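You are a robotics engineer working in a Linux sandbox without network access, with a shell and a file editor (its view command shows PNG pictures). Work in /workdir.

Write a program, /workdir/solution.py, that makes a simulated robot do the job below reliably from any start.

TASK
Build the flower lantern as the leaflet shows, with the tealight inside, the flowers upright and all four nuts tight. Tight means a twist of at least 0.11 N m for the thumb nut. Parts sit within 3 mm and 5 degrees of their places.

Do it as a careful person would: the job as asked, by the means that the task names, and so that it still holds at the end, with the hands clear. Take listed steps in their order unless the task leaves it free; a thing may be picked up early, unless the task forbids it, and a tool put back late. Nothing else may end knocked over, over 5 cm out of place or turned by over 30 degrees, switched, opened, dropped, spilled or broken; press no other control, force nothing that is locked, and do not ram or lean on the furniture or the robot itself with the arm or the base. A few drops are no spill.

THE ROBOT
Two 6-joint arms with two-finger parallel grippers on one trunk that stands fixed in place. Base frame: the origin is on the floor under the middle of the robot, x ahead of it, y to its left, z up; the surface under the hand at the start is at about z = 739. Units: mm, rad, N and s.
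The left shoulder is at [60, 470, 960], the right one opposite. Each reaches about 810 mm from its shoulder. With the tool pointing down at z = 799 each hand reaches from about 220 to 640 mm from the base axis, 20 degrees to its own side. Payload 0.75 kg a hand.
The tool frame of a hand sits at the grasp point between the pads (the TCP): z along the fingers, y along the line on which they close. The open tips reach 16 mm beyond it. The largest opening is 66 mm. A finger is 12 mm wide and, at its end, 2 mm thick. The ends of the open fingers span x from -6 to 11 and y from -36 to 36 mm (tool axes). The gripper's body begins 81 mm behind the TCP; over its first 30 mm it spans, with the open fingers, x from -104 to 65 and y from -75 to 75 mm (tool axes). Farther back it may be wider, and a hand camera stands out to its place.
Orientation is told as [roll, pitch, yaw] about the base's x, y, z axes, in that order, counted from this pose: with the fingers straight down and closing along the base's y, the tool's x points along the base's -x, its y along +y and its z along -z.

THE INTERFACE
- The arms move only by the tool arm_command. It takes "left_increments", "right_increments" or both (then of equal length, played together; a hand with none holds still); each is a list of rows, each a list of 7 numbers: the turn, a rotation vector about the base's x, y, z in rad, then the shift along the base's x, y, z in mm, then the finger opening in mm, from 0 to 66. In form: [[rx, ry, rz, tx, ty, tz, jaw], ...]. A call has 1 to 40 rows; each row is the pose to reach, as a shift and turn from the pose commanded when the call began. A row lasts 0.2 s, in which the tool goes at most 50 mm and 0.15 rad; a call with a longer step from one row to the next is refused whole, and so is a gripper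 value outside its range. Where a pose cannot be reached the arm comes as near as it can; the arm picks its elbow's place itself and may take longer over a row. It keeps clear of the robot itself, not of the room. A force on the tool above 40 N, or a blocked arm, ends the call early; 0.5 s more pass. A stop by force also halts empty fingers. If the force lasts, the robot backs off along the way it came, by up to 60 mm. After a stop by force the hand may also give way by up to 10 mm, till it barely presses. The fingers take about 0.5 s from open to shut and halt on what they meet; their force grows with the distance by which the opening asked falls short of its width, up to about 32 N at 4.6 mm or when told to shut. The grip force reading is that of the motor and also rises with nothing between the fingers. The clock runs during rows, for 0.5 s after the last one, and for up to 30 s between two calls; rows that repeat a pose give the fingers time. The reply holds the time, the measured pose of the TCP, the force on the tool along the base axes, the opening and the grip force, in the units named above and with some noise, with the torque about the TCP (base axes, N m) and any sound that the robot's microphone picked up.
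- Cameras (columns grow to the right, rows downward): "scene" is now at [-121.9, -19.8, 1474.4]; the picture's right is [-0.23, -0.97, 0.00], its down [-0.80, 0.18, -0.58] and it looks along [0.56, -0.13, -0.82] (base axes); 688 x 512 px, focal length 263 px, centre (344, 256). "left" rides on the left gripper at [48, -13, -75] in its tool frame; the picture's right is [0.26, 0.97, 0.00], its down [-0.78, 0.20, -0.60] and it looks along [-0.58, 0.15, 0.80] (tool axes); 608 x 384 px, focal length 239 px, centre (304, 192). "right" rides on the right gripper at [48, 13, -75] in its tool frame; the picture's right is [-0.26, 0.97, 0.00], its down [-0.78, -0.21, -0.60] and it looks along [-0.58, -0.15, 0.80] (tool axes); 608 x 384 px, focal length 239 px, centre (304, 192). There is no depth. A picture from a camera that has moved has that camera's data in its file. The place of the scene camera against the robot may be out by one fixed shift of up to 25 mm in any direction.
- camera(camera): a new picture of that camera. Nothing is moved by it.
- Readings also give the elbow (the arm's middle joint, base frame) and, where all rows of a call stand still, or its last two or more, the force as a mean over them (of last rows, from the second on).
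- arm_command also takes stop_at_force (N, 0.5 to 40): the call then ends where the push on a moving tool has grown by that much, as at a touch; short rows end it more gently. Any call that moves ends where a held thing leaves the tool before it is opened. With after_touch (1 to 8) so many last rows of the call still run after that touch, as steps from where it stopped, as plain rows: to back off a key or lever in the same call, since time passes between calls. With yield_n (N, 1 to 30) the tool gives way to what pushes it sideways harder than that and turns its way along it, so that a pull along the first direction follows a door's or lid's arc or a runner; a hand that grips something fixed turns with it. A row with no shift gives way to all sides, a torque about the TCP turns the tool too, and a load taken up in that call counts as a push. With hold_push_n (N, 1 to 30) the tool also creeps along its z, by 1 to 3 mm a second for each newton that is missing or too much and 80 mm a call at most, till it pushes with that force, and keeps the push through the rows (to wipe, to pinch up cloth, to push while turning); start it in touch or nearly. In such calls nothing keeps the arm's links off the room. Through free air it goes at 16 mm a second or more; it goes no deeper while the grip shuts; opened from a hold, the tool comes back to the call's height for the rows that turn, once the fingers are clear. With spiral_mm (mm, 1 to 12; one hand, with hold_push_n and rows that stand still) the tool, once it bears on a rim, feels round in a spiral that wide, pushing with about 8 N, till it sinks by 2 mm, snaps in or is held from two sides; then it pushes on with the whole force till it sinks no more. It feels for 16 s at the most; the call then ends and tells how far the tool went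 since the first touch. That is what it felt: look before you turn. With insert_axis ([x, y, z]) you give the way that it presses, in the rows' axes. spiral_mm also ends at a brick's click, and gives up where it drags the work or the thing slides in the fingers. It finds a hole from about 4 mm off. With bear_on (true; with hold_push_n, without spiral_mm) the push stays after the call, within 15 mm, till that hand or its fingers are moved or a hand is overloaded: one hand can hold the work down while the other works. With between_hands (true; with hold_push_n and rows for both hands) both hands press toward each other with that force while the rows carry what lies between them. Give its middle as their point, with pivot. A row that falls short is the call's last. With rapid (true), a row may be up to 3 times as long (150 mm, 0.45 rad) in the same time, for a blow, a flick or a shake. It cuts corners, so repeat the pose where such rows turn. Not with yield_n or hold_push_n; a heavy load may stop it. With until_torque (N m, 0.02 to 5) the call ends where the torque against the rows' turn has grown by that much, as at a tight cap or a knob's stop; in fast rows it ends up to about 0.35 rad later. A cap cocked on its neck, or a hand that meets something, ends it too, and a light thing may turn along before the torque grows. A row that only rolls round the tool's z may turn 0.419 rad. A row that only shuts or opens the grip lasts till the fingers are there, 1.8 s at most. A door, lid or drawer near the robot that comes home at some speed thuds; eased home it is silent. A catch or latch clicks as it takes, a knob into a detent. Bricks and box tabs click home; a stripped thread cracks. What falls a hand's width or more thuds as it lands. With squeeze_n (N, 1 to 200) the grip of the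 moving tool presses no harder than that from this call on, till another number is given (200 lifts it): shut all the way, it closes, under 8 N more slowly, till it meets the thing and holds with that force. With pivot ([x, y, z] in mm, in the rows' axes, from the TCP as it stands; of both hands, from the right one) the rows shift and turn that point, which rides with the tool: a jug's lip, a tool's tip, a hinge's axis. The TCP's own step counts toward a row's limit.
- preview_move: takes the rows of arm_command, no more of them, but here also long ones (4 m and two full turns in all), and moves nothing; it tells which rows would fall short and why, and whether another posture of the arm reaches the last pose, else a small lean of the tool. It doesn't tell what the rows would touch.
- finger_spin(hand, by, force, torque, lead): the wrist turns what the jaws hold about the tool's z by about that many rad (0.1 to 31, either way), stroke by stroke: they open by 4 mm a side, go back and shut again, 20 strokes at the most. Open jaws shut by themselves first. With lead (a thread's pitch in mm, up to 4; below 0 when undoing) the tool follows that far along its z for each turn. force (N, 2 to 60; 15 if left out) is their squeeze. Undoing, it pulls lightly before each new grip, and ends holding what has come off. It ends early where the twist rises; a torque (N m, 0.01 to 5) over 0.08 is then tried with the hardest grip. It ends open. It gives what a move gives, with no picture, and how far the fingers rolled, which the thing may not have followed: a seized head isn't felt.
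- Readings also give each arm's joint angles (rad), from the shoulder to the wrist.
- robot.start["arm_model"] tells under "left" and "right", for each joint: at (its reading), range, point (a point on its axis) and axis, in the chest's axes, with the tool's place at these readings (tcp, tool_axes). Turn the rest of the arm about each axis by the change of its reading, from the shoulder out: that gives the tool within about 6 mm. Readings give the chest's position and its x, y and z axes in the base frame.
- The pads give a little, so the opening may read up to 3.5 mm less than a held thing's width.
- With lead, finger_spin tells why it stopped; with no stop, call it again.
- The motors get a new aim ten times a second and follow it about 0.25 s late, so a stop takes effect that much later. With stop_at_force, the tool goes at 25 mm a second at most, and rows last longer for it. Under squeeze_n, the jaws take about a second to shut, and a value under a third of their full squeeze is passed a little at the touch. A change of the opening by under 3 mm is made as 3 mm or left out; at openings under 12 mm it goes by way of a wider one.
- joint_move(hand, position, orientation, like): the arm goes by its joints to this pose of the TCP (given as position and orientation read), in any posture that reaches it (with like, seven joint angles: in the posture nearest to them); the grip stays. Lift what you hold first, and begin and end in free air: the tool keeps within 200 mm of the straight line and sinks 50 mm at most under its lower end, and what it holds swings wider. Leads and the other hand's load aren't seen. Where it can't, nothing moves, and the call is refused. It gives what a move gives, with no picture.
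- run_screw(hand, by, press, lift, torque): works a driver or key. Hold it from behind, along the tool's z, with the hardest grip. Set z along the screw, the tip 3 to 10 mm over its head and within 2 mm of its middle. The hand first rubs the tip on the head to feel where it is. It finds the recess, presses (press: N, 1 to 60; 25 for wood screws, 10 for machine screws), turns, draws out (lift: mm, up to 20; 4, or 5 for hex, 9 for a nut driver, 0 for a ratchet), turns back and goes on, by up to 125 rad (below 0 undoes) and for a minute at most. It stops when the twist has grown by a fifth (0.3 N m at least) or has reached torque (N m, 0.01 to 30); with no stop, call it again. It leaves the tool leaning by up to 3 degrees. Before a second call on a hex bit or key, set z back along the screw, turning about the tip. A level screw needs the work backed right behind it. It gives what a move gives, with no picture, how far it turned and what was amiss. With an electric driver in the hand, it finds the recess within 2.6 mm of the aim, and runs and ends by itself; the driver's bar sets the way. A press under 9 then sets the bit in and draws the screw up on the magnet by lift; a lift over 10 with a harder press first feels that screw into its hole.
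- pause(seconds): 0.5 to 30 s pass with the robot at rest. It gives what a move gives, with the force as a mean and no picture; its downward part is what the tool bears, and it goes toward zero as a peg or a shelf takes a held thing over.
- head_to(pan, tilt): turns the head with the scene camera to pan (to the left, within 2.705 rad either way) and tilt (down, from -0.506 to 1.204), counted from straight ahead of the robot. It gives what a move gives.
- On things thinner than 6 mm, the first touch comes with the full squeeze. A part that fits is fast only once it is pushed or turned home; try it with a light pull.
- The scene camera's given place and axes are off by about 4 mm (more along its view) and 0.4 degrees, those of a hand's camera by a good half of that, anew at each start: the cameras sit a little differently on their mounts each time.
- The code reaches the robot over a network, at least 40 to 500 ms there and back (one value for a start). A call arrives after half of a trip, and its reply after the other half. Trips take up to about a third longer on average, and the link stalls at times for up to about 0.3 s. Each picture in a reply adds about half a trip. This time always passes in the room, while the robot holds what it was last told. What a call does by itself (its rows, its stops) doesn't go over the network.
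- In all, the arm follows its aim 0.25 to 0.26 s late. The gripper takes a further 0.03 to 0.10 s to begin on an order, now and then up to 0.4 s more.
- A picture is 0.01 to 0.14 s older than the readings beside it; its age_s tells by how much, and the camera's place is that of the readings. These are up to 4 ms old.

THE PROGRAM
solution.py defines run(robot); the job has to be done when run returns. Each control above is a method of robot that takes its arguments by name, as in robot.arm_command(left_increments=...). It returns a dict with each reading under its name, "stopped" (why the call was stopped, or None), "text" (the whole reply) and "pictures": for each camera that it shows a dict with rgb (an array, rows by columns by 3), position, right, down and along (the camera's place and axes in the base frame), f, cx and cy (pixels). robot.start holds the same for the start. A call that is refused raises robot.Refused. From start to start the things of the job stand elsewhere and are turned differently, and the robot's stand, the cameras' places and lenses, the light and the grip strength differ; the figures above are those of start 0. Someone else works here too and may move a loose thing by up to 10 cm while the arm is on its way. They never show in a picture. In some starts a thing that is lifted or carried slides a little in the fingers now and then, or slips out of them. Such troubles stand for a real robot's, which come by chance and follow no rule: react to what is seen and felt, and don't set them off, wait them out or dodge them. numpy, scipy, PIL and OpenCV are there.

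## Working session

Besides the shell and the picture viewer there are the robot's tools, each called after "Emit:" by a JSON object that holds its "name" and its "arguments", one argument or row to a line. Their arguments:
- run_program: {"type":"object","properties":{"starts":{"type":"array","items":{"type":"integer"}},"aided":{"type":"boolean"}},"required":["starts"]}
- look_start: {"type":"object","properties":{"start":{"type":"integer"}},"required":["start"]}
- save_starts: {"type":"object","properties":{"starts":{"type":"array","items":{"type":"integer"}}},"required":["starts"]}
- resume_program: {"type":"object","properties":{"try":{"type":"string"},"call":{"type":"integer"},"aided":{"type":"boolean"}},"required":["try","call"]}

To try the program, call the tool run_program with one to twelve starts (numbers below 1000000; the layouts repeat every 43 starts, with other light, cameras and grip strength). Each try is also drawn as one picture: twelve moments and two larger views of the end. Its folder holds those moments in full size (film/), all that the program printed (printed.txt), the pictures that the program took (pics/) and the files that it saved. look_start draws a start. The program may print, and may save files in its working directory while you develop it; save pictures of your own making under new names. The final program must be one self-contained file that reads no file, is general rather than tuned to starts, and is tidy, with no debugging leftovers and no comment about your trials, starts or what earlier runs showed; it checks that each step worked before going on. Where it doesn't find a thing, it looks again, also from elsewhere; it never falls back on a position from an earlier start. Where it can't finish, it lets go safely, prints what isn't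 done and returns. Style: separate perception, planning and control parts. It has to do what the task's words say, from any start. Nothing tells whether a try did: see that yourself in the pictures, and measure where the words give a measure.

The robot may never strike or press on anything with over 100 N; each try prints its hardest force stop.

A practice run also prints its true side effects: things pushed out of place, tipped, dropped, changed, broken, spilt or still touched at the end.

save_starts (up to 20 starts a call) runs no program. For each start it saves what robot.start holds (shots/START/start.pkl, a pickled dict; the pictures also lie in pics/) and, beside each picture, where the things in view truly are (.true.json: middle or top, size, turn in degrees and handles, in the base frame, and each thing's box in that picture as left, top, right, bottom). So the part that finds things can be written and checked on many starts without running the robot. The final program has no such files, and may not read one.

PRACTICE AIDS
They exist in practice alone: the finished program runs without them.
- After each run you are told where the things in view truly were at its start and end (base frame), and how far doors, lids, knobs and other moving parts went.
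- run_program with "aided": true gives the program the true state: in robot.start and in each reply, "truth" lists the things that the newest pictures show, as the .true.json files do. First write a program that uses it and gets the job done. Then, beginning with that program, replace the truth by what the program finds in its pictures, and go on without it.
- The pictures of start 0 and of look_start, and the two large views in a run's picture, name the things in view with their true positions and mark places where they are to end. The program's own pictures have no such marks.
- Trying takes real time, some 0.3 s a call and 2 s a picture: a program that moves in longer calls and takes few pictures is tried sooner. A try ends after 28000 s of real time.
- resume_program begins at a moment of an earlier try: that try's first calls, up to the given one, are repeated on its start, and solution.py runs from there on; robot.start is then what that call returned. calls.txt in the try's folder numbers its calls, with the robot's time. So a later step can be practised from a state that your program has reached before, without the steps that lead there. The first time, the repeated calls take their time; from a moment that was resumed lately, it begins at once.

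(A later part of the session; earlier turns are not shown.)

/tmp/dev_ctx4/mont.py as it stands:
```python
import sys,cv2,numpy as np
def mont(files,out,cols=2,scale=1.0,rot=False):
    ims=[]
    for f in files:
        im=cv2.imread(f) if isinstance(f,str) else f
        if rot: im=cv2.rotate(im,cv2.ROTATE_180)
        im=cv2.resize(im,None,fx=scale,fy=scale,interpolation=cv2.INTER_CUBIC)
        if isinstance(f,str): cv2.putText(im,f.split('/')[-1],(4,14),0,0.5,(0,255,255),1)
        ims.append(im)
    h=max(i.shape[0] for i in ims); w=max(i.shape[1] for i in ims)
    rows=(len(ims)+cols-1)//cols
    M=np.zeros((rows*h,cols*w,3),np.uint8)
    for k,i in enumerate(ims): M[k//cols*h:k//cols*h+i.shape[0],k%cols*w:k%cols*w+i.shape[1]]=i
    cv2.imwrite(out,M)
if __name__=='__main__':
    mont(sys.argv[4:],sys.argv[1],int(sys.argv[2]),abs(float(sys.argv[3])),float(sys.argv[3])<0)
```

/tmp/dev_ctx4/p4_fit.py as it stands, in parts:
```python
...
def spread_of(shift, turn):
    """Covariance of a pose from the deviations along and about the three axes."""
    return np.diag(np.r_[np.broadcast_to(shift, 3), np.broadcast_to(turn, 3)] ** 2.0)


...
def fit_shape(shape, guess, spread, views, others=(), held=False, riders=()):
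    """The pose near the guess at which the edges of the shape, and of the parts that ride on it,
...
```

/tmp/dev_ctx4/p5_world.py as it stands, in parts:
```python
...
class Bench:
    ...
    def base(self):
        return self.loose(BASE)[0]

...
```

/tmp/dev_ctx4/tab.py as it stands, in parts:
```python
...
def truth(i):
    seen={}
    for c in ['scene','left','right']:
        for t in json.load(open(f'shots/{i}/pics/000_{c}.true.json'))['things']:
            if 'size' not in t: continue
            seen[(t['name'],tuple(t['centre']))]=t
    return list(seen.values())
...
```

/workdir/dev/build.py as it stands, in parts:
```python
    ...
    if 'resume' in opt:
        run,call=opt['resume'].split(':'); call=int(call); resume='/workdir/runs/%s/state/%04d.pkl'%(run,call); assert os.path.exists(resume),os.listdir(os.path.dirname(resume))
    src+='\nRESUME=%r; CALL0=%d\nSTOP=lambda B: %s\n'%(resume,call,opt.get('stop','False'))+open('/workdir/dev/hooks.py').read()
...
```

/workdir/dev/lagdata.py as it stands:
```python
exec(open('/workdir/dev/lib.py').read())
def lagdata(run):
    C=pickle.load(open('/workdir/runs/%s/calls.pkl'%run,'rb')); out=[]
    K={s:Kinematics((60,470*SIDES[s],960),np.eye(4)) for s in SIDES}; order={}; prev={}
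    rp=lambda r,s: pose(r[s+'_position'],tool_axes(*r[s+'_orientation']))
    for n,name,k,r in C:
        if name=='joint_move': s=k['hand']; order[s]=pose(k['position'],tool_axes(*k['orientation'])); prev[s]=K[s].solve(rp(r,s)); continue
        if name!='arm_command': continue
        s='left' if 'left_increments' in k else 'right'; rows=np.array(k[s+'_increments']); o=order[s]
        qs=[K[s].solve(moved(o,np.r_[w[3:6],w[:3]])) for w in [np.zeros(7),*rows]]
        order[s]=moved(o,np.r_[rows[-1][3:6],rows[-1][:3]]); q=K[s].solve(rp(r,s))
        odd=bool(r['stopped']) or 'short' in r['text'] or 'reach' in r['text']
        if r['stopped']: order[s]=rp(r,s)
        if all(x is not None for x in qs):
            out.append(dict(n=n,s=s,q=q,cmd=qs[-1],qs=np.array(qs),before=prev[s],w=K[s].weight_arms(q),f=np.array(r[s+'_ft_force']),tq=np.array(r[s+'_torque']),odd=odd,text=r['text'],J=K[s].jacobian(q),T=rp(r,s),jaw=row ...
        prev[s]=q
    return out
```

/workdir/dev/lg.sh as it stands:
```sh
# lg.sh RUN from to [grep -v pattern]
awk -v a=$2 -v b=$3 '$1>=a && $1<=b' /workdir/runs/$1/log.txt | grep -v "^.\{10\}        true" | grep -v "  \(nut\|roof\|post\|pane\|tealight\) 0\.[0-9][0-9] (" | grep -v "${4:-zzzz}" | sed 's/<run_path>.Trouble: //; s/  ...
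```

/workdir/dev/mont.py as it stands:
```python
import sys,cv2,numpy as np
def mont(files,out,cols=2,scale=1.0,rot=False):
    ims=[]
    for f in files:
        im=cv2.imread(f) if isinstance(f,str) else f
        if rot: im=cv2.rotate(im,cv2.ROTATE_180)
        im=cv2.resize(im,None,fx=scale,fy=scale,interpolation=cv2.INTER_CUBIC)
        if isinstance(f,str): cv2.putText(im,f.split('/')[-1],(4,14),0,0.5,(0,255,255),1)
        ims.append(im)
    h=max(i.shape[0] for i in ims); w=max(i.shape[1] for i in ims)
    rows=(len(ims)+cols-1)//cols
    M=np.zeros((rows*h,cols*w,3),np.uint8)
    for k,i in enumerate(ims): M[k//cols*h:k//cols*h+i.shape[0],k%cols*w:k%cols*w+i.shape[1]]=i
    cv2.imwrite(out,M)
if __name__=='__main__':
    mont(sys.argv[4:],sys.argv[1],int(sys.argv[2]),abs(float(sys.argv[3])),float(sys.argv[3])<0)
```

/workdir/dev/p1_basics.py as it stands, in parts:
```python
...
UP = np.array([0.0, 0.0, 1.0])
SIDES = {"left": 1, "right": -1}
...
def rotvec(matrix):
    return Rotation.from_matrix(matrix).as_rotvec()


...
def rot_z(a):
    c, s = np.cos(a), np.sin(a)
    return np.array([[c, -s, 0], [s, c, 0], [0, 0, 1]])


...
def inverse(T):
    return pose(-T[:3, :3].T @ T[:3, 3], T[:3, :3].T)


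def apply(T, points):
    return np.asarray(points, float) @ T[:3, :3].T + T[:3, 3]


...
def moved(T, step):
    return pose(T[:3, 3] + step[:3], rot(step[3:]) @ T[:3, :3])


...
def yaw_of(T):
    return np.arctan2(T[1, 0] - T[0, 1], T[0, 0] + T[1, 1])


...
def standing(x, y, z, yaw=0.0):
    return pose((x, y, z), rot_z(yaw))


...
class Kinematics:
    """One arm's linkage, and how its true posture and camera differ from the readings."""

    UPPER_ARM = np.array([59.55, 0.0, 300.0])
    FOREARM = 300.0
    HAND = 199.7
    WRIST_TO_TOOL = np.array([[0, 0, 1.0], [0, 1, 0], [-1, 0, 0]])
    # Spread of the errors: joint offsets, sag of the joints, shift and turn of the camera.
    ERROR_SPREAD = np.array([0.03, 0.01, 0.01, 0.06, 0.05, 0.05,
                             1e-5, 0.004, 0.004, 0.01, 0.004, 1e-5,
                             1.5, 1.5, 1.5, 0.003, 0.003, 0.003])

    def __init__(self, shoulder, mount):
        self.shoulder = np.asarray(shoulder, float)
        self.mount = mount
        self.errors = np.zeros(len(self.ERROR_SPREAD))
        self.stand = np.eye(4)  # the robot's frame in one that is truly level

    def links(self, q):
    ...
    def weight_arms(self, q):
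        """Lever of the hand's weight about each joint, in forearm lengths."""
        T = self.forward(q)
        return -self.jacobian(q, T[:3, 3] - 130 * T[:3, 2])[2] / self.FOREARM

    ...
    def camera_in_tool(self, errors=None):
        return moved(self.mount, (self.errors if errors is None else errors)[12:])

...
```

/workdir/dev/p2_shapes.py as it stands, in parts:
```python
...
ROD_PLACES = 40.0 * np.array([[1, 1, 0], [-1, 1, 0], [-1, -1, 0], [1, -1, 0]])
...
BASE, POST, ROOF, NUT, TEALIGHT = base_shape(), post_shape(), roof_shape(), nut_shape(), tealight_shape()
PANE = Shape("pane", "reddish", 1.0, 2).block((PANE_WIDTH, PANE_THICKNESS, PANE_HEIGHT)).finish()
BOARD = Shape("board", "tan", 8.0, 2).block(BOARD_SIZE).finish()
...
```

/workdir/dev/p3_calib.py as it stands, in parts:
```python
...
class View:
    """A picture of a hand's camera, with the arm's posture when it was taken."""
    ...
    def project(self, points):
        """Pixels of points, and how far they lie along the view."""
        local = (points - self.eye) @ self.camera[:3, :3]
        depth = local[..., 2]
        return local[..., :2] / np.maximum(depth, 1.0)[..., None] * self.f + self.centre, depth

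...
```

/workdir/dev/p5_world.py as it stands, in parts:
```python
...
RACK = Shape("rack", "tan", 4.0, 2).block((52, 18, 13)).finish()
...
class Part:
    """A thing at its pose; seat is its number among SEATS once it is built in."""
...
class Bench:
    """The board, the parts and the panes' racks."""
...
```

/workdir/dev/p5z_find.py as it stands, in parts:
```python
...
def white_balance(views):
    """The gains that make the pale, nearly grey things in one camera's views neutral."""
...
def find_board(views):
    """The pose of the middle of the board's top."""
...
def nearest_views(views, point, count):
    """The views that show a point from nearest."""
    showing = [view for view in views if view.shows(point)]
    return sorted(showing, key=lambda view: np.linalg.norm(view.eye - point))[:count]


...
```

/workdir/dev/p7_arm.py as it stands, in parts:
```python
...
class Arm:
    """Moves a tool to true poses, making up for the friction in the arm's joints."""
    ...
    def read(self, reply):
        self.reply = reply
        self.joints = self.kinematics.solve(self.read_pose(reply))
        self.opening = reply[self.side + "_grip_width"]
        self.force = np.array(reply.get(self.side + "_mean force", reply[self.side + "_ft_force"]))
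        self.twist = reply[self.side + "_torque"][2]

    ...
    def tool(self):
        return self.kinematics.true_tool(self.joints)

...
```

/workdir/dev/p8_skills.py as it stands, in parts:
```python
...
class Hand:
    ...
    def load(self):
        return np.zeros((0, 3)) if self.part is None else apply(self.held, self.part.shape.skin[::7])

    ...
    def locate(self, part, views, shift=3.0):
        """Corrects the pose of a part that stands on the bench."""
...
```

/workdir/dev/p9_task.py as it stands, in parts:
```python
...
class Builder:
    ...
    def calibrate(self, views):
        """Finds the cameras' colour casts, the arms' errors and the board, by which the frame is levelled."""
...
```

View /tmp/m.png

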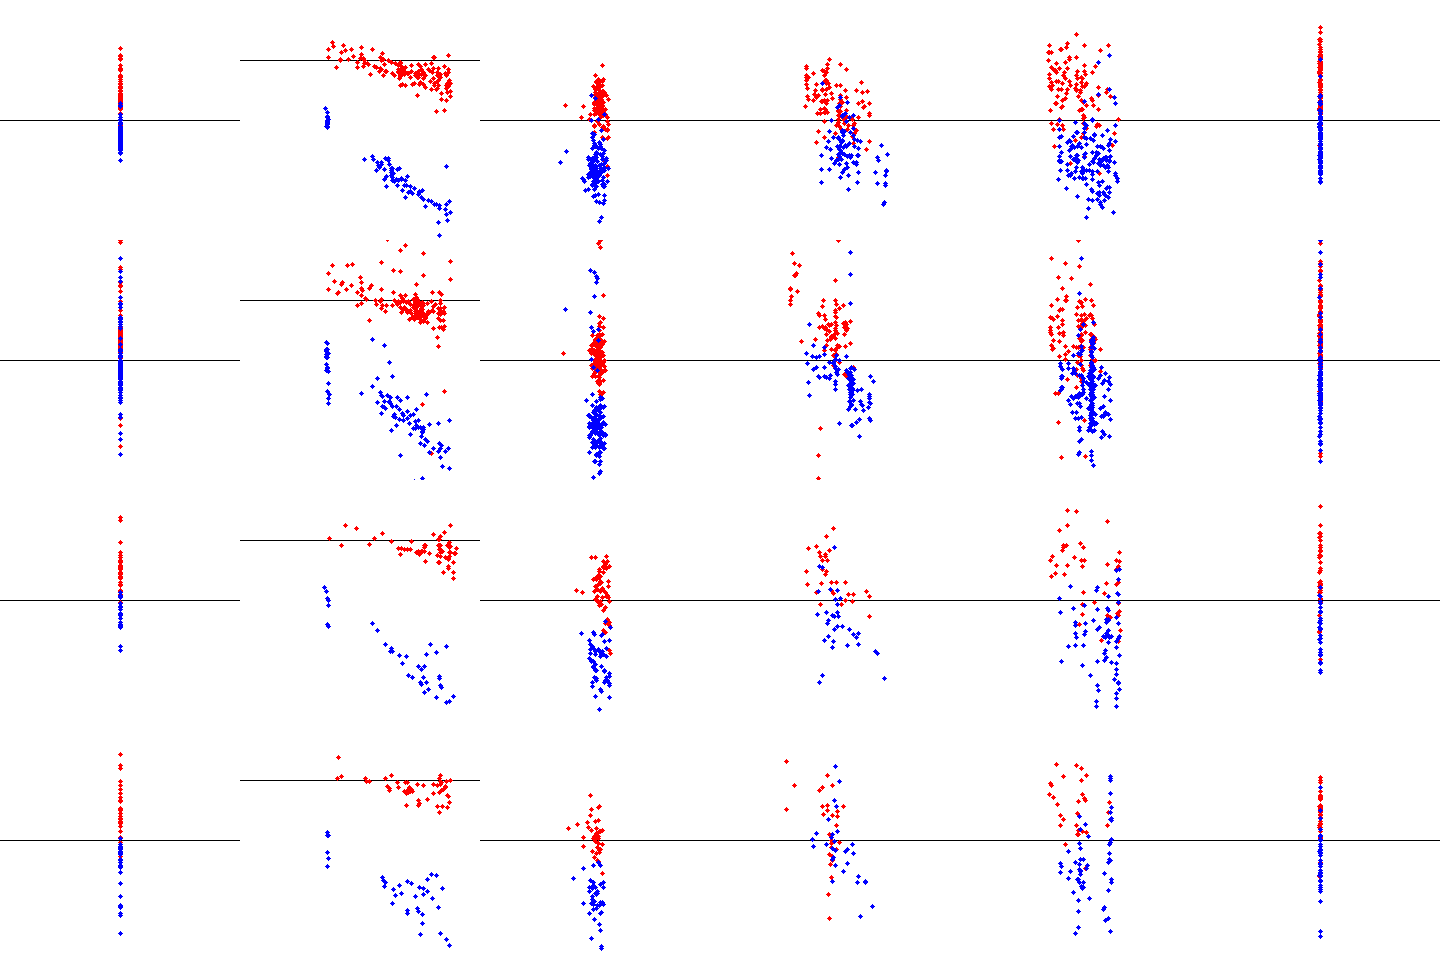

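```bash
cd /workdir; export OMP_NUM_THREADS=1 OPENBLAS_NUM_THREADS=1; cat > dev/offl.py <<'E'
# offline access to a dev run: state, views
exec(open('/workdir/dev/lib.py').read())
import json,re
SHAPES={s.name:s for s in (BASE,POST,ROOF,NUT,TEALIGHT,PANE,RACK,BOARD)}
class Run:
    def __init__(s,run):
        s.dir='/workdir/runs/'+run; s.calls=pickle.load(open(s.dir+'/calls.pkl','rb')); s.states=sorted(int(f[:4]) for f in os.listdir(s.dir+'/state'))
        S=s.state(s.states[0]); s.K={}
        for k,a in S['arms'].items(): K=s.K[k]=Kinematics((60,470*SIDES[k],960),a['mount']); K.errors,K.stand=a['errors'],a['stand']; K.balance=a['balance']
        s.pics={int(os.path.basename(f).split('_')[0]):f for f in glob.glob(s.dir+'/pics/*.json') if 'true' not in f and 'scene' not in f}
        s.cams=[int(l.split()[0]) for l in open(s.dir+'/calls.txt') if l.split()[-1]=='camera']
        s.byc=dict(zip(s.cams,sorted(k for k in s.pics if k)))
    def state(s,n): return pickle.load(open(s.dir+'/state/%04d.pkl'%max(k for k in s.states if k<=n),'rb'))
    def bench(s,n):
        S=s.state(n); b=Bench(); b.board=S['board']
        def P(d): p=Part(SHAPES[d['shape']],d['pose']); vars(p).update(d,shape=p.shape); return p
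        b.parts=[P(d) for d in S['parts']]; b.base=b.parts[0]; b.racks=[P(d) for d in S['racks']]; return b
    def view(s,n):
        f=s.pics[s.byc[n]]; side='left' if 'left' in os.path.basename(f) else 'right'
        p=json.load(open(f)); p['rgb']=cv2.imread(f[:-4]+'png')[...,::-1].copy()
        r=[c for c in s.calls if c[0]<n]; v=View(p,side,s.K[side],r[-1][3][side+'_grip_width'] if r else 66); v.balance=s.K[side].balance; v.n=n; return v
    def views(s,a,b): return [s.view(n) for n in s.cams if a<=n<=b]
def crop(v,c,r=45,size=400,text=None):
    p,d=v.project(np.array(c,float)); rp=r*v.f/d; s=size/2/rp; M=np.array([[s,0,size/2-p[0]*s],[0,s,size/2-p[1]*s]])
    im=cv2.warpAffine(v.rgb[...,::-1].copy(),M,(size,size),flags=cv2.INTER_CUBIC); im=((im/255.)**0.6*255).astype(np.uint8)
    cv2.putText(im,text or str(v.n),(4,16),0,0.55,(0,255,255),2); return im
E
ls runs/030_start16/pics | sed -n '4,12p'; head -8 runs/030_start16/calls.txt; python3 - <<'E'
exec(open('/workdir/dev/offl.py').read())
R=Run('030_start16'); print(len(R.cams),len(R.pics),list(R.byc.items())[:4]); b=R.bench(170); c=apply(b.base.pose,ROD_PLACES[1]+UP*25)
ims=[crop(R.view(n),c,35) for n in (188,191,195,199)]
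R=Run('030_start4'); b=R.bench(210); c=apply(b.base.pose,ROD_PLACES[0]+UP*25)
ims+=[crop(R.view(n),c,35) for n in (230,233,241,321)]
mont(ims,'/tmp/m.png',4)
E
bash dev/lg.sh 030_start4 222 241
```

```text
000_right.png
000_scene.json
000_scene.png
012_left.json
012_left.png
014_left.json
014_left.png
016_left.json
016_left.png
1 0.8 s joint_move
2 1.6 s joint_move
3 2.4 s arm_command
4 3.2 s arm_command
5 5.7 s arm_command
6 6.5 s arm_command
7 7.3 s arm_command
8 10.3 s arm_command
505 506 [(10, 12), (12, 14), (14, 16), (16, 19)]
 225 364 above [-2.7 1.5 -3.3 7 5.9 -1.7] [0.9 0 1.4]
 226 365 in -6.8 [1.7 -1.5 3.3]
 227 367 down [0.6 -0.5 0.5 -1.5 -2.7 -0.8] [1.1 -2.3 1.8]
 228 369 down [0.3 -1.2 -0.7 -0.9 -3.1 0.2] [1.4 -0.7 1.8]
 229 371 down [1.3 -1.7 -2 -0.3 -2.4 -5.6] [1.4 -0.9 1.7]
 230 371 held [-0.4 0.1 0.2 1.8 -4.5 10 ] 0.89 877
 231 373 seat 4.4 [-3 3.9 10.7]
 233 374 held [1.6 0.1 -1.4 1.7 16.2 19.6] 0.90 898
 233 374 height 4.7
 235 380 seat 1.8 [-0.7 1.7 2.2]
 237 380 held [-0.6 0.2 -0.8 -3.6 -7.1 3.6] 0.88 894
 237 380 height 2.4
 239 386 seat 6.1 [-6.9 7.4 4.7]
 241 386 held [1.2 -0.2 -0.6 0.5 18.1 -5.8] 0.89 903
 241 386 height 5.8
```

View /tmp/m.png

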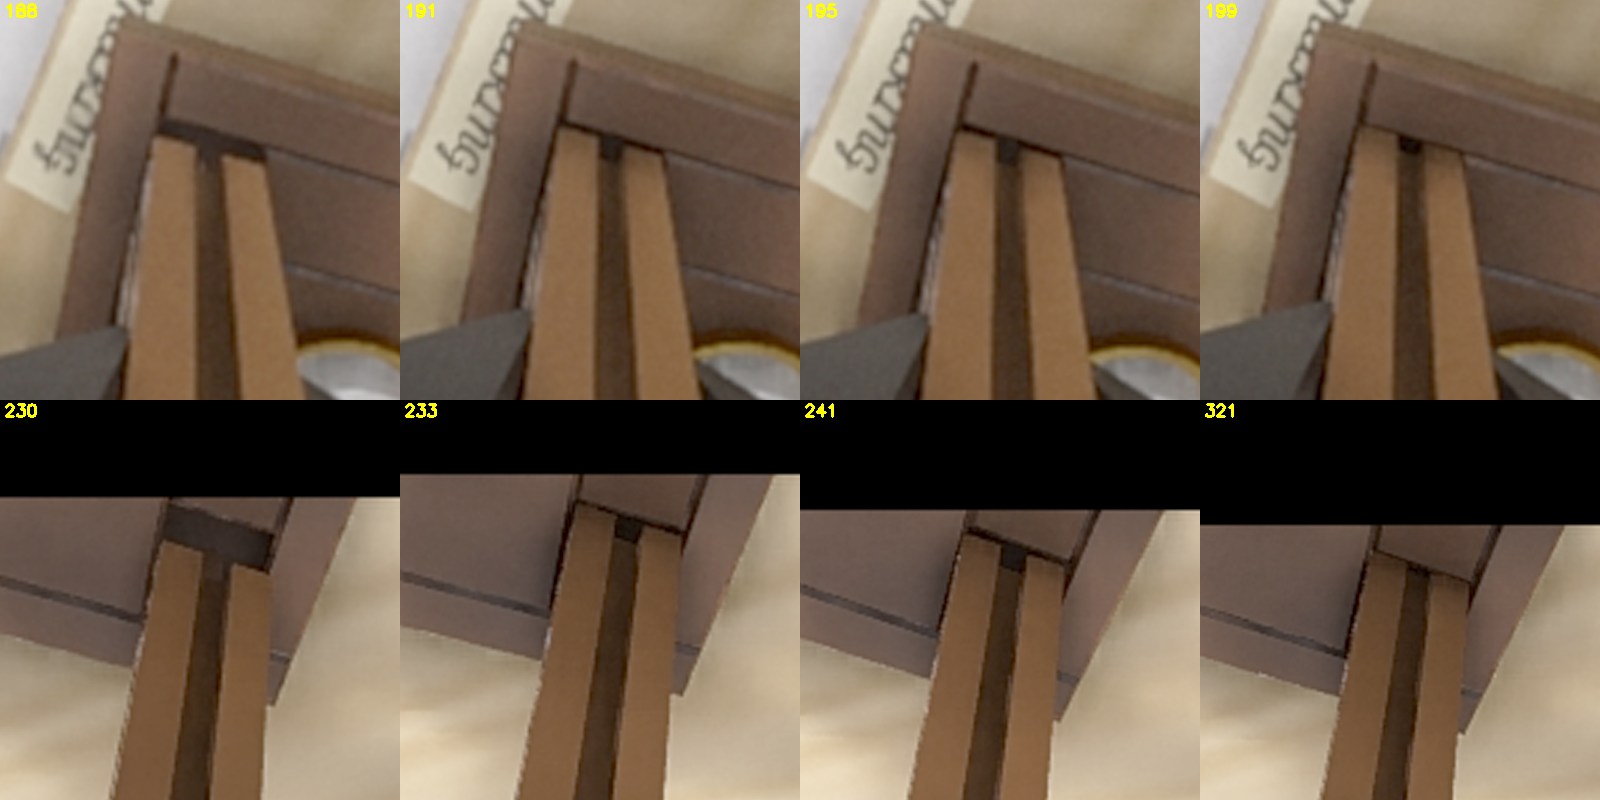

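```bash
cd /workdir; export OMP_NUM_THREADS=1 OPENBLAS_NUM_THREADS=1; grep -c camera runs/030_start16/calls.txt; sed -n '9,20p' runs/030_start16/calls.txt | tr '\n' ';'; ls runs/030_start16/pics | grep png | sort -n | sed -n '4,10p;$p' | tr '\n' ' '; python3 - <<'E'
exec(open('/workdir/dev/lagdata.py').read())
D=lagdata('030_start16')
for d in D:
    if d['n'] in (1165,1171,1181,1192) or 1200<=d['n']<=1204 or 1215<=d['n']<=1224 or 1472<=d['n']<=1476 or 1487<=d['n']<=1497:
        print(d['n'],'q6 %.2f'%d['q'][5],'tau6 %.3f'%(-d['tq']@d['T'][:3,2]),'tz %.2f'%d['tq'][2],((d['cmd']-d['q'])*1e3).round(0),d['f'],d['T'][:3,3])
print([d['text'] for d in D if d['n']==1219][0][:1300].replace('\n','; '))
E
bash dev/lg.sh 030_start16 1488 1504 | cut -c1-100
```

```text
505
9 11.8 s arm_command;10 11.8 s camera;11 13.5 s arm_command;12 13.6 s camera;13 15.8 s arm_command;14 15.9 s camera;15 18.4 s arm_command;16 18.5 s camera;17 20.7 s arm_command;18 20.8 s camera;19 24.3 s arm_command;20 24.3 s camera;012_left.png 014_left.png 016_left.png 019_left.png 021_left.png 024_left.png 026_left.png 1565_right.png 1165 q6 2.69 tau6 0.014 tz 0.02 [  0. -22. -23.   1.   7.  14.] [2.1 2.7 0.7] [380.6  -3.3 886.8]
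1171 q6 2.68 tau6 0.025 tz 0.03 [ -0. -21. -23.  -0.  14.  17.] [ 7.3  8.6 -0.2] [381.1  -2.  887. ]
1181 q6 2.69 tau6 0.016 tz 0.01 [  0.  -1. -17.  -0.   8.  14.] [-3.9 -5.6 -0.1] [381.   -1.8 883.9]
1192 q6 2.69 tau6 0.016 tz 0.02 [ -1.  -4. -27.  -0.  14.  13.] [4.6 4.2 4.4] [381.4  -1.1 882.6]
1200 q6 -1.59 tau6 0.028 tz 0.03 [  0.  -3. -27.   1.   9.   8.] [ 1.1 -1.1  4.9] [382.5  -4.2 882.4]
1201 q6 -0.49 tau6 0.017 tz 0.02 [ -2.  -3. -28.   1.   7.   5.] [1.4 2.  7.4] [381.4  -4.2 882.2]
1202 q6 0.61 tau6 -0.005 tz -0.01 [ -2.  -5. -25.  -4.   6.   3.] [-3.6 -3.9  0.7] [380.4  -3.2 882. ]
1203 q6 1.71 tau6 0.007 tz 0.01 [ -2.  -6. -23.  -3.   8.   8.] [3.8 4.2 7.9] [381.1  -2.7 881.9]
1204 q6 2.70 tau6 0.013 tz 0.01 [ -1.  -7. -22.  -1.   8.  10.] [-3.2 -4.3  2.5] [382.3  -3.3 881.5]
1215 q6 -1.59 tau6 0.024 tz 0.02 [ -1. -13. -21.  -1.   3.   8.] [-3.6 -4.3  0.6] [383.8  -4.5 884.4]
1216 q6 -0.48 tau6 0.034 tz 0.03 [ -2. -15. -17.   3.  -1.   4.] [ -8.2 -11.8  -0.3] [384.1  -4.9 884.3]
1217 q6 0.61 tau6 -0.009 tz -0.01 [ -0. -16. -16.  -4.   3.   7.] [2.2 3.4 2.8] [384.1  -3.9 883.9]
1218 q6 1.71 tau6 0.057 tz 0.06 [ -2. -12. -24.  -2.  15.  11.] [6.7 8.9 7.1] [384.3  -2.9 883.8]
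1219 q6 2.26 tau6 -0.095 tz -0.10 [ -1. -16. -17.  -0.   2. 455.] [-4.2 -5.9  0.3] [384.1  -4.2 883.9]
1220 q6 2.29 tau6 0.194 tz 0.19 [ 0.  2. -4.  1.  3. 25.] [-2.1 -2.8  1.6] [384.3  -4.5 883.9]
1221 q6 2.35 tau6 0.173 tz 0.18 [ 1.  1. -3.  3.  1. 22.] [3.7 5.4 5.3] [384.6  -5.1 883.7]
1222 q6 2.42 tau6 0.121 tz 0.12 [-0.  1. -1.  4. -5. 17.] [ -6.7 -10.5   0.5] [384.1  -5.5 884.1]
1223 q6 2.47 tau6 0.138 tz 0.14 [ 0.  0. -0.  5.  0. 22.] [-2.8 -4.5  0.2] [384.9  -4.7 883.9]
1224 q6 2.48 tau6 0.108 tz 0.11 [ 0.  0. -0.  5.  1. 18.] [-2.1 -3.6 -0.2] [384.9  -4.7 883.9]
1472 q6 -1.60 tau6 0.022 tz 0.02 [-10. -20.  48.  23. -75.  -5.] [-5.7 -5.9 -4.4] [373.4 -84.8 890.4]
1473 q6 -0.51 tau6 0.031 tz 0.04 [  1. -26.  61.  -8. -87.  13.] [-1.7 -2.6  3.1] [373.8 -83.9 891.3]
1474 q6 0.57 tau6 0.044 tz 0.07 [ 10. -26.  41. -28. -59.  30.] [1.7 2.6 1. ] [374.3 -83.9 886.1]
1475 q6 1.68 tau6 0.022 tz 0.04 [  6. -13.  10. -16. -10.  23.] [6.4 6.9 1.9] [375.7 -83.3 883.4]
1476 q6 2.72 tau6 -0.048 tz -0.04 [ -4. -11.   7.  13.  -4.   2.] [5.5 4.8 2.2] [376.2 -83.5 883.2]
1487 q6 -1.59 tau6 0.062 tz 0.05 [-11. -18.  53.  21. -75.   0.] [-5.8 -5.9  0.8] [373.3 -84.7 886.4]
1488 q6 -0.51 tau6 0.009 tz 0.01 [  3. -23.  61.  -5. -85.  13.] [-5.4 -5.9 -1.5] [374.9 -85.8 886.8]
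1489 q6 0.58 tau6 0.041 tz 0.06 [ 10. -24.  52. -25. -70.  30.] [0.5 0.6 6.1] [375.3 -85.2 884. ]
1490 q6 1.68 tau6 0.028 tz 0.04 [  8.   3.   4. -19. -10.  25.] [3.1 4.1 5.4] [375.3 -85.4 883.5]
1491 q6 2.23 tau6 -0.161 tz -0.16 [ -1.   3.   4.  -3.  -9. 491.] [2.  1.6 0.8] [374.1 -84.4 883.4]
1492 q6 2.26 tau6 0.176 tz 0.18 [ 0.  1. -1. -0.  2. 30.] [3.  2.5 4. ] [374.2 -84.3 883.4]
1493 q6 2.33 tau6 0.230 tz 0.22 [-2.  0. -0.  5.  1. 24.] [-0.7 -1.6 -0.5] [374.  -84.2 883.4]
1494 q6 2.39 tau6 0.227 tz 0.23 [-4.  0.  1.  2. -1. 27.] [-0.1  1.  -0.5] [372.8 -83.2 883.7]
1495 q6 2.45 tau6 0.269 tz 0.27 [-7. -0.  1.  4. -1. 26.] [0.2 1.9 0.8] [372.1 -82.8 883.4]
1496 q6 2.45 tau6 0.179 tz 0.18 [-7.  0. -0.  5.  0. 21.] [-0.4  1.1 -0.6] [372.1 -82.8 883.4]
1497 q6 2.46 tau6 0.008 tz 0.01 [-4. -1.  1.  4. -0. 12.] [0.3 0.  1. ] [373.4 -83.6 883.4]
t: 1688.9; left_position: [254.0, 441.5, 1023.3]; left_orientation: [0.023, -0.023, -0.033]; left_ft_force: [0.6, -0.7, -0.1]; left_torque: [0.01, 0.01, -0.01]; left_grip_width: 41.0; left_grasp_force: 0.0; left_joint angles: [0.173, -0.552, 0.0, 2.203, -0.026, 1.473, 0.141]; left_elbow: [-44.9, 488.1, 1246.9]; right_position: [384.1, -4.2, 883.9]; right_orientation: [-0.034, 0.003, -1.302]; right_ft_force: [-4.2, -5.9, 0.3]; right_torque: [0.18, -0.13, -0.1]; right_grip_width: 17.0; right_grasp_force: 33.1; right_joint angles: [0.955, 0.904, 0.0, 0.719, 0.024, 1.543, 2.255]; right_elbow: [217.8, -248.0, 1099.1]; right joints allow a turn about the tool's z of: [0.698, -5.236]; chest position: [-0.1, -0.1, 960.0]; chest axes: [[1.0, 0.0, 0.0], [0.0, 1.0, 0.0], [0.0, 0.0, 1.0]]; head pan, tilt: [0.084, 0.819]; stopped in row 8 (right hand): the torque grew by the amount asked; the commanded pose is now the measured one
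1488 2101 rolled q6 -0.51 0.01 [-5.4 -5.9 -1.5] 17.0 None 
1489 2104 rolled q6 0.58 0.06 [0.5 0.6 6.1] 17.0 None 
1490 2108 rolled q6 1.68 0.04 [3.1 4.1 5.4] 17.0 None 
1491 2110 STOP stopped in row 8 (right hand): the torque grew by the amount asked; the commanded pos
1491 2110 rolled q6 2.23 -0.16 [2 1.6 0.8] 17.0 stopped in row 8 (right hand): the torque grew by th
1492 2111 more q6 2.26 0.18 [3 2.5 4 ] None 
1493 2113 more q6 2.33 0.22 [-0.7 -1.6 -0.5] None 
1494 2114 more q6 2.39 0.23 [-0.1 1 -0.5] None 
1495 2115 more q6 2.45 0.27 [0.2 1.9 0.8] None 
1499 2119 locate base (350.8 -31.9 751.5 yaw -19.0 tilt 0.0) [2.6 6.1 0.4 -1 0.1 -120.2] 0.30 897
1499 2119 TROUBLE the base is not where it was ['work', 'step', 'step', 'build', 'screw_on', 'tighte
```

```bash
cd /workdir; export OMP_NUM_THREADS=1 OPENBLAS_NUM_THREADS=1; python3 - <<'E'
from dev.sub import sub
sub('offl.py',"""        s.byc=dict(zip(s.cams,sorted(k for k in s.pics if k)))
""","""        s.pics=sorted((json.load(open(f)).get('time_s',int(os.path.basename(f).split('_')[0])),os.path.getmtime(f),f) for f in glob.glob(s.dir+'/pics/*.json') if 'true' not in f and not os.path.basename(f).startswith('000_'))
        s.cams=s.cams[len(s.cams)-len(s.pics):]; s.byc=dict(zip(s.cams,[p[2] for p in s.pics]))
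""")
sub('offl.py',"f=s.pics[s.byc[n]];","f=s.byc[n];")
E
cat runs/030_start16/pics/012_left.json | cut -c1-400; echo; cat > /tmp/lag2.py <<'E'
exec(open('/workdir/dev/lagdata.py').read())
from scipy.optimize import least_squares
DD=[]
for run,lim in (('030_start16',1135),('030_start4',490)):
    D=[d for d in lagdata(run) if d['n']<lim]
    S=pickle.load(open('/workdir/runs/%s/state/0062.pkl'%run,'rb'))
    for s in SIDES:
        K=Kinematics((60,470*SIDES[s],960),np.eye(4)); e=S['arms'][s]['errors'][:6]
        E=[d for d in D if d['s']==s]
        for d in E:
            d['ws']=np.array([K.weight_arms(q+e) for q in d['qs']]); d['w']=K.weight_arms(d['q']+e)
            d['free']=abs(d['f'][2])<5
        DD.append(E)
def sim(p,gain,keep):
    A,Sg,F=p[:6],np.r_[0,p[6:10],0],np.r_[0,p[10:14],0]; out=[]
    for E in DD:
        off=np.zeros(6)
        for d in E:
            big=abs(d['q']-d['before']).max()>0.15
            if big: off=off*keep
            q=d['before'].copy()
            for c,w in zip(d['qs'][1:],d['ws'][1:]):
                mid=c+Sg*w-off; h=A+F*abs(w); q=np.clip(q,mid-h,mid+h)
            err=d['q']-q
            if d['free']:
                out.append((big,err,d['J']@err,abs(d['qs'][-1]-d['qs'][0]).max()))
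                off=off-gain*err
    return out
p0=np.array([3,6,5.4,2.5,3.5,4, 15.5,5.2,37,20, 8.5,2.9,20,11])/1e3
def rep(p,g,k):
    o=sim(p,g,k); t=''
    for big in (True,False):
        x=np.array([a[2] for a in o if a[0]==big and a[3]>1e-4]); t+='  %s n%d lat %.2f z %.2f ang %.1f'%('big' if big else 'small',len(x),np.sqrt((x[:,:2]**2).sum(1).mean()),x[:,2].std(),1e3*np.sqrt((x[:,3:5]**2).sum(1).mean()))
    print(g,k,t)
for g,k in((0,1),(0.15,1),(0.3,1),(0.5,0.5),(1,0.5),(1,1)): rep(p0,g,k)
r=least_squares(lambda p:np.concatenate([np.r_[a[2]*[1,1,0.6,100,100,100],a[1]*100] for a in sim(p/1e3,0.2,1)]),p0*1e3,loss='soft_l1',diff_step=0.03,max_nfev=8)
print(r.x.round(1))
for g,k in((0,1),(0.15,1),(0.3,1),(0.5,1),(0.5,0.5),(1,0.5)): rep(r.x/1e3,g,k)
E
time python3 /tmp/lag2.py
```

```text
{"position": [220.9, 345.0, 1081.5], "right": [-0.4, 0.8991, 0.178], "down": [0.8765, 0.3185, 0.3609], "along": [0.2678, 0.3003, -0.9155], "f": 239.1, "cx": 304.0, "cy": 192.0, "age_s": 0.046}

0 1   big n450 lat 1.20 z 1.04 ang 4.0  small n519 lat 1.44 z 1.61 ang 5.2
0.15 1   big n450 lat 1.02 z 1.07 ang 4.1  small n519 lat 1.27 z 1.44 ang 4.8
0.3 1   big n450 lat 1.06 z 1.04 ang 4.1  small n519 lat 1.20 z 1.44 ang 4.7
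0.5 0.5   big n450 lat 1.08 z 0.97 ang 3.9  small n519 lat 1.17 z 1.46 ang 4.7
1 0.5   big n450 lat 1.11 z 0.97 ang 4.1  small n519 lat 1.32 z 1.60 ang 5.3
1 1   big n450 lat 1.38 z 1.20 ang 5.1  small n519 lat 1.32 z 1.60 ang 5.3
[ 2.3  6.2  7.6  2.2  3.9  3.6 16.7  6.1 49.1 23.3  8.6  0.9  2.1  4.3]
0 1   big n450 lat 1.09 z 1.05 ang 4.4  small n519 lat 1.49 z 1.74 ang 5.8
0.15 1   big n450 lat 0.97 z 1.06 ang 4.0  small n519 lat 1.27 z 1.43 ang 4.8
0.3 1   big n450 lat 1.01 z 1.02 ang 4.1  small n519 lat 1.18 z 1.42 ang 4.7
0.5 1   big n450 lat 1.06 z 1.01 ang 4.2  small n519 lat 1.15 z 1.43 ang 4.7
0.5 0.5   big n450 lat 1.00 z 0.96 ang 4.0  small n519 lat 1.15 z 1.43 ang 4.7
1 0.5   big n450 lat 1.03 z 0.95 ang 4.1  small n519 lat 1.28 z 1.58 ang 5.3
real	0m11.995s
user	0m10.452s
sys	0m0.230s
```

```bash
cd /workdir; export OMP_NUM_THREADS=1 OPENBLAS_NUM_THREADS=1; cat dev/svload.py; ls dev/sv dev/cal | tr '\n' ' '; cat > /tmp/c1.py <<'E'
exec(open('/workdir/dev/lib.py').read())
from tab import truth
np.set_printoptions(precision=1,suppress=True,linewidth=200,formatter={'float':lambda x:'%5.1f'%x})
class FR:
    def __init__(s,st): s.start=st
for n in map(int,sys.argv[1:]):
    st,P=pickle.load(open('/workdir/dev/sv/%d.pkl'%n,'rb')); A={k:Arm(FR(st),k) for k in SIDES}
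    V=[View(p,s,A[s].kinematics,66) for s,p in P]
    for k in SIDES:
        b=white_balance([v for v in V if v.side==k])
        for v in V:
            if v.side==k: v.balance=b
    pts=calibrate(V,[v.free for v in V]); B=find_board(V); t=[t for t in truth(n) if 'board' in t['name']]
    print(n,len(pts),'board',B[:3,3]-(np.r_[t[0]['centre'][:2],750.4] if t else 0),rotvec(B[:3,:3]@rot_z(-round(yaw_of(B)/np.pi)*np.pi))*1e3)
    for k in SIDES: print('  ',k[0],A[k].kinematics.errors*([1e3]*12+[1]*3+[1e3]*3))
E
(python3 /tmp/c1.py 0 4 6 9 11 > /tmp/a.txt & python3 /tmp/c1.py 12 15 23 24 40 > /tmp/b.txt; wait); cat /tmp/a.txt /tmp/b.txt
```

```text
exec(open('/workdir/dev/off.py').read())
from tab import truth
def survey_views(n):
    st,P=pickle.load(open('/workdir/dev/sv/%d.pkl'%n,'rb')); K={k:Arm(FakeRobot(st),k).kinematics for k in SIDES}
    V=[View(p,k,K[k],66) for k,p in P]
    for k in K:
        g=white_balance([v for v in V if v.side==k])
        for v in V:
            if v.side==k: v.balance=g
    fn='/workdir/dev/sv/%d_cal.pkl'%n
    if not os.path.exists(fn):
        t=time.time(); pts=calibrate(V,[v.free for v in V]); print('cal %.1fs'%(time.time()-t),len(pts)); pickle.dump({k:K[k].errors for k in K},open(fn,'wb'))
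    E=pickle.load(open(fn,'rb'))
    for k in K: K[k].errors=E[k]
    for v in V: v.locate()
    return K,V
STARTS=[0,4,6,9,11,12,15,23,24,40]
dev/cal: 3.pkl state_3_posts.pkl state_3_roof.pkl  dev/sv: 0.pkl 0_cal.pkl 11.pkl 11_cal.pkl 12.pkl 12_cal.pkl 15.pkl 15_cal.pkl 23.pkl 23_cal.pkl 24.pkl 24_cal.pkl 4.pkl 40.pkl 40_cal.pkl 4_cal.pkl 6.pkl 6_cal.pkl 9.pkl 9_cal.pkl 0 294 board [ -1.3   1.3  -1.7] [ -0.1  -1.1   5.7]
   l [ -5.8   9.8  -4.3  32.1  22.8 -25.7   0.0  -1.9   0.5   7.1   1.5   0.0   1.8  -0.3   2.2   3.5  -4.5  -0.1]
   r [ 11.3   4.9  -0.2 -19.0  -6.8  15.3   0.0  -0.1  -2.7   0.6   1.5   0.0  -0.6   1.3   1.1   1.7  -2.0  -0.2]
4 202 board [  3.3  -3.7  -2.5] [  4.2   7.6  -6.6]
   l [  1.9   8.8  -7.8 -21.1 -25.1 -34.9   0.0   0.3  -0.3  -2.6   2.5   0.0  -4.6   1.0   5.2   1.9   1.0  -0.1]
   r [ 15.4   9.7   3.0 -64.7 -13.5 -14.3   0.0  -0.3  -1.9 -16.0  -1.1   0.0  -2.9  -0.9   4.4  -3.9   0.1  -0.0]
6 154 board [ -4.5   1.2  -0.7] [ -1.0   1.6   2.6]
   l [ -4.7   6.0  -0.2  22.9  26.1  27.4   0.0  -1.9   1.3  -2.4  -0.4   0.0  -0.3  -0.1  -0.0  -1.1  -0.4   0.1]
   r [  4.8   3.4   1.9  -7.2  16.1  -8.6   0.0  -0.5  -2.7   2.4  -0.8   0.0  -0.6  -0.9   0.3  -2.0   2.7   0.1]
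9 135 board [  2.0   3.6   1.3] [ -5.7  -4.9   5.1]
   l [  1.9   3.3  -3.4  15.8  11.0  50.4   0.0  -0.9  -1.8   2.1  -1.9   0.0   0.2   0.4   0.9  -1.4  -7.5   0.1]
   r [-27.2 -15.0  -3.7  94.8 -13.5   6.0   0.0   3.7   2.7   4.6   0.0   0.0   0.3   1.2  -1.1  -0.9   1.6  -0.2]
11 179 board [ -3.3   3.2   2.5] [ -0.2  -3.7   8.4]
   l [ 18.0  -9.1   4.0 -30.5  23.7  53.9   0.0   3.0   4.5  -0.5  -3.0   0.0  -2.7   1.3   4.3   2.4   2.1   0.1]
   r [  5.9  -6.0   6.4  12.6  -4.4  45.4   0.0   1.7  -4.9   7.2  -5.4   0.0   0.4   0.7   0.3  -4.0  -2.3   0.1]
12 91 board [  0.4   3.7   0.6] [ -4.4  -1.3   8.2]
   l [ -3.3  10.9 -16.7  38.1  38.8   6.6   0.0  -1.1   2.6  -8.4   8.0   0.0   1.2  -1.6   1.5   1.3   1.0   0.3]
   r [ 10.4   8.9 -15.6  -5.3   0.4  44.7   0.0   1.0  -4.5   1.2  -0.8   0.0  -0.1  -0.6  -0.0   4.0   1.0   0.3]
15 349 board [  3.7   0.3  -0.3] [  2.8  -6.8   3.0]
   l [  4.6   2.8 -13.7  -5.9   6.8 -34.5   0.0  -0.3   5.5   1.7   2.4   0.0   3.1  -1.9  -2.7   1.5   0.8   0.1]
   r [  5.7  -9.8  21.3  -5.8 -46.8  45.6   0.0   2.2  -8.5   0.3  -6.4   0.0  -1.2  -0.2   0.8  -2.3  -9.8   0.1]
23 171 board [ -6.0  -1.0  -0.5] [ -1.1   1.1  -2.8]
   l [-11.2   4.5  -3.0  22.9  22.3 -47.2   0.0  -0.5   2.0   1.0   0.3   0.0  -3.4   0.4   2.9  -2.8  -0.3  -0.1]
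   r [  3.8   0.2   6.0 -14.2  27.6 -20.9   0.0   1.3  -3.5  -3.0  -1.5   0.0  -4.3  -0.1   5.3  -3.0   1.0  -0.3]
24 187 board [  6.9  -5.3  -5.3] [  2.2   2.5 -12.2]
   l [ -0.3  11.8  -3.1 -31.3 -60.8  57.3   0.0  -2.3   0.5  13.0  -2.3   0.0   0.3  -0.9  -3.4  -1.1  -1.6   0.4]
   r [  6.2  14.6  -4.3 -56.7 -10.6  62.6   0.0  -2.3   2.6   5.6   4.6   0.0  -2.1   0.4   4.1   3.8  -0.9   0.0]
40 140 board [  3.1  -6.0   3.9] [ -3.5 -10.5 -18.2]
   l [-18.8  -3.0   2.0   3.7 -38.4 -75.8   0.0  -0.9  -6.6   5.9  -3.0   0.0  -4.0   1.4   0.9  -0.9   1.5  -0.3]
   r [-38.4 -18.3   0.8  58.5  42.7  -1.7   0.0   3.1  -0.9  10.5  -0.5   0.0   0.9  -1.9   0.5  -2.6   2.7   0.4]
```

```bash
cd /workdir; export OMP_NUM_THREADS=1 OPENBLAS_NUM_THREADS=1; python3 - <<'E'
from dev.sub import sub
sub('p1_basics.py',"""    # Spread of the errors: joint offsets, sag of the joints, shift and turn of the camera.
    ERROR_SPREAD = np.array([0.03, 0.01, 0.01, 0.06, 0.05, 0.05,
                             1e-5, 0.004, 0.004, 0.01, 0.004, 1e-5,
                             1.5, 1.5, 1.5, 0.003, 0.003, 0.003])""","""    # Spread of the errors: joint offsets, sag of the joints, shift and turn of the camera in its own axes.
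    ERROR_SPREAD = np.array([0.02, 0.01, 0.01, 0.05, 0.04, 0.05,
                             1e-5, 0.003, 0.003, 0.005, 0.003, 1e-5,
                             1.4, 1.4, 4.0, 0.004, 0.004, 0.004])""")
sub('p1_basics.py',"return moved(self.mount, (self.errors if errors is None else errors)[12:])","return self.mount @ moved(np.eye(4), (self.errors if errors is None else errors)[12:])")
E
cat > /tmp/c2.py <<'E'
exec(open('/workdir/dev/lib.py').read())
from tab import truth
np.set_printoptions(precision=1,suppress=True,linewidth=200,formatter={'float':lambda x:'%5.1f'%x})
class FR:
    def __init__(s,st): s.start=st
for n in map(int,sys.argv[1:]):
    st,P=pickle.load(open('/workdir/dev/sv/%d.pkl'%n,'rb')); A={k:Arm(FR(st),k) for k in SIDES}
    V=[View(p,s,A[s].kinematics,66) for s,p in P]
    for k in SIDES:
        b=white_balance([v for v in V if v.side==k])
        for v in V:
            if v.side==k: v.balance=b
    pts=calibrate(V,[v.free for v in V]); pickle.dump({k:A[k].kinematics.errors for k in A},open('/workdir/dev/sv/%d_cal.pkl'%n,'wb'))
    t=[t for t in truth(n) if 'base' in t['name']][0]; B=find_board(V); tb=[t for t in truth(n) if 'board' in t['name']][0]
    S=standing(*tb['centre'][:2],750.4,round(yaw_of(B)/np.pi)*np.pi)@inverse(B)
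    for k in A: A[k].kinematics.stand=S
    for v in V: v.locate()
    for k in SIDES:
        W=[v for v in V if v.side==k]; K=A[k].kinematics
        T=standing(*t['centre'][:2],750.4,np.radians(t['yaw'])); f=fit_shape(BASE,T,spread_of([3,3,3],[.01,.01,.03]),nearest_views(W,T[:3,3],5))
        g=np.percentile([v.rgb.astype(np.float32).mean(2) for v in W],70,axis=0); g=cv2.resize(g,None,fx=4,fy=4,interpolation=cv2.INTER_CUBIC); out=[]
        for sg in (-1,1):
            p=W[0].project(apply(W[0].tool,[2.5,sg*34,16]))[0]; x,y=((p+0.5)*4).round().astype(int); c=g[y-60:y+60,x-60:x+60]
            m=c<(np.percentile(c,3)+np.percentile(c,80))/2; m=cv2.morphologyEx(m.astype(np.uint8),cv2.MORPH_OPEN,np.ones((3,3))); ys,xs=np.nonzero(m); sc=ys+sg*xs*0.5; i=sc<sc.min()+4
            q=np.array([xs[i].mean()-60,ys[i].mean()-60])/4+p
            v=copy.copy(W[0]); v.camera=v.tool@K.mount; v.eye=v.camera[:3,3]; out.append((q-p,q-v.project(apply(v.tool,[2.5,sg*34,16]))[0]))
        print(n,k[0],len(pts),'cam',K.errors[12:]*[1,1,1,1e3,1e3,1e3],'base',(f.pose-T)[:3,3],'tips cal',np.r_[out[0][0],out[1][0]],'nom',np.r_[out[0][1],out[1][1]])
E
(python3 /tmp/c2.py 0 4 6 9 11 > /tmp/a.txt & python3 /tmp/c2.py 12 15 23 24 40 > /tmp/b.txt; wait); cat /tmp/a.txt /tmp/b.txt | sort -k2,2 -s
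```

```text
0 l 294 cam [  0.1  -2.7   0.7  -3.5  -3.4  -2.8] base [ -0.3  -0.6  -1.1] tips cal [  0.8 -13.7   4.0 -11.5] nom [  0.9  -8.4   5.2  -6.2]
4 l 201 cam [ -0.2   0.5   7.4   1.6  -1.2  -1.0] base [  0.0   0.5  -0.0] tips cal [ -1.1 -13.8   3.0 -10.9] nom [ -6.6 -19.6   9.6 -13.2]
6 l 155 cam [ -0.2   0.2   0.2  -0.7   0.6   0.7] base [ -0.0  -0.1  -1.1] tips cal [  2.9 -13.8   5.1 -11.2] nom [  3.0 -14.6   5.4 -12.0]
9 l 136 cam [  0.4  -0.6   0.7  -7.8  -0.5  -0.2] base [  0.1  -1.0  -1.0] tips cal [  3.3 -14.8   5.2 -13.3] nom [  1.8 -15.6   4.9 -13.8]
11 l 180 cam [  0.6  -0.4   5.5   2.8  -1.6  -1.1] base [  0.5   0.2  -1.5] tips cal [  1.4 -14.8   5.2 -11.8] nom [ -4.5 -16.7   8.2 -11.4]
12 l 91 cam [ -1.2  -2.2   0.2   1.2  -1.4  -0.4] base [ -0.3  -0.4  -0.8] tips cal [  1.2 -13.7   3.1 -11.8] nom [  4.3  -8.1   6.2  -6.6]
15 l 349 cam [ -1.1  -1.1  -4.4   1.2  -1.1  -0.5] base [  0.0  -0.2  -1.2] tips cal [  0.8 -12.5   2.5 -10.3] nom [  7.3  -7.0   2.2  -6.8]
23 l 171 cam [ -0.4   0.8   4.5  -1.0   2.2   1.5] base [ -0.4  -0.0   0.3] tips cal [  1.0 -14.7   3.2 -11.2] nom [ -2.5 -20.0   6.9 -14.5]
24 l 185 cam [ -0.8   1.8  -3.3  -1.8   0.2   1.0] base [ -0.2  -0.6  -0.1] tips cal [  0.7 -14.2   3.4 -11.3] nom [  5.3 -17.1   3.0 -15.2]
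40 l 140 cam [  0.3   2.7   3.5   1.2   1.3   0.3] base [  0.2  -0.8  -0.6] tips cal [  0.4 -13.7   4.1 -10.5] nom [ -3.7 -22.6   5.6 -17.2]
0 r 294 cam [  1.4  -0.5   1.0  -2.4  -0.7  -1.1] base [ -0.1  -0.1   0.3] tips cal [ -4.3 -12.6  -3.1 -14.8] nom [ -8.0 -12.3  -5.5 -14.6]
4 r 201 cam [ -0.3  -0.7   6.1   1.2   3.4   2.5] base [ -0.6   0.1   0.3] tips cal [ -3.1 -13.4  -2.4 -14.8] nom [ -7.8 -12.5   3.0 -16.7]
6 r 155 cam [ -0.7   0.5   0.7   3.3   0.8   0.9] base [ -0.4  -0.4   0.2] tips cal [ -3.4 -10.0  -0.8 -12.9] nom [ -2.4 -10.5   1.4 -13.9]
9 r 136 cam [  1.1   0.4  -1.5   1.7   0.7  -0.0] base [  0.3   0.1  -0.5] tips cal [ -2.8 -11.0  -1.8 -14.1] nom [ -4.3 -11.0  -5.9 -13.6]
11 r 180 cam [  0.5  -0.6  -0.0  -1.0   3.5   2.7] base [  0.3   1.0  -1.4] tips cal [ -3.0 -11.3  -0.5 -14.4] nom [ -5.2  -9.9  -2.9 -13.2]
12 r 91 cam [ -0.6   0.2   0.2  -0.1  -3.7  -2.1] base [ -0.6  -0.3  -0.5] tips cal [ -4.8 -11.8  -1.4 -13.7] nom [ -2.6 -12.3   1.3 -14.2]
15 r 349 cam [  0.1   0.4   1.5  -9.0   3.7   3.0] base [  0.1   0.5   0.6] tips cal [ -5.0 -10.2  -2.1 -14.2] nom [ -7.4 -13.4  -2.0 -18.5]
23 r 171 cam [  0.9  -0.1   7.1   1.9   2.6   1.3] base [ -0.1  -0.1   0.1] tips cal [ -4.1 -12.1  -1.5 -14.3] nom [-12.4 -12.9   1.7 -18.3]
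24 r 185 cam [  1.0  -0.8   4.4  -1.9  -3.0  -2.2] base [ -0.1  -0.2   0.2] tips cal [ -3.1 -13.6  -2.4 -14.8] nom [ -7.8 -13.1  -0.1 -15.7]
40 r 140 cam [ -2.0  -0.4   0.0   3.5   1.1   1.8] base [  0.5  -0.2  -0.3] tips cal [ -4.3 -10.1  -2.5 -11.7] nom [ -0.0  -8.2   2.2  -9.9]
```

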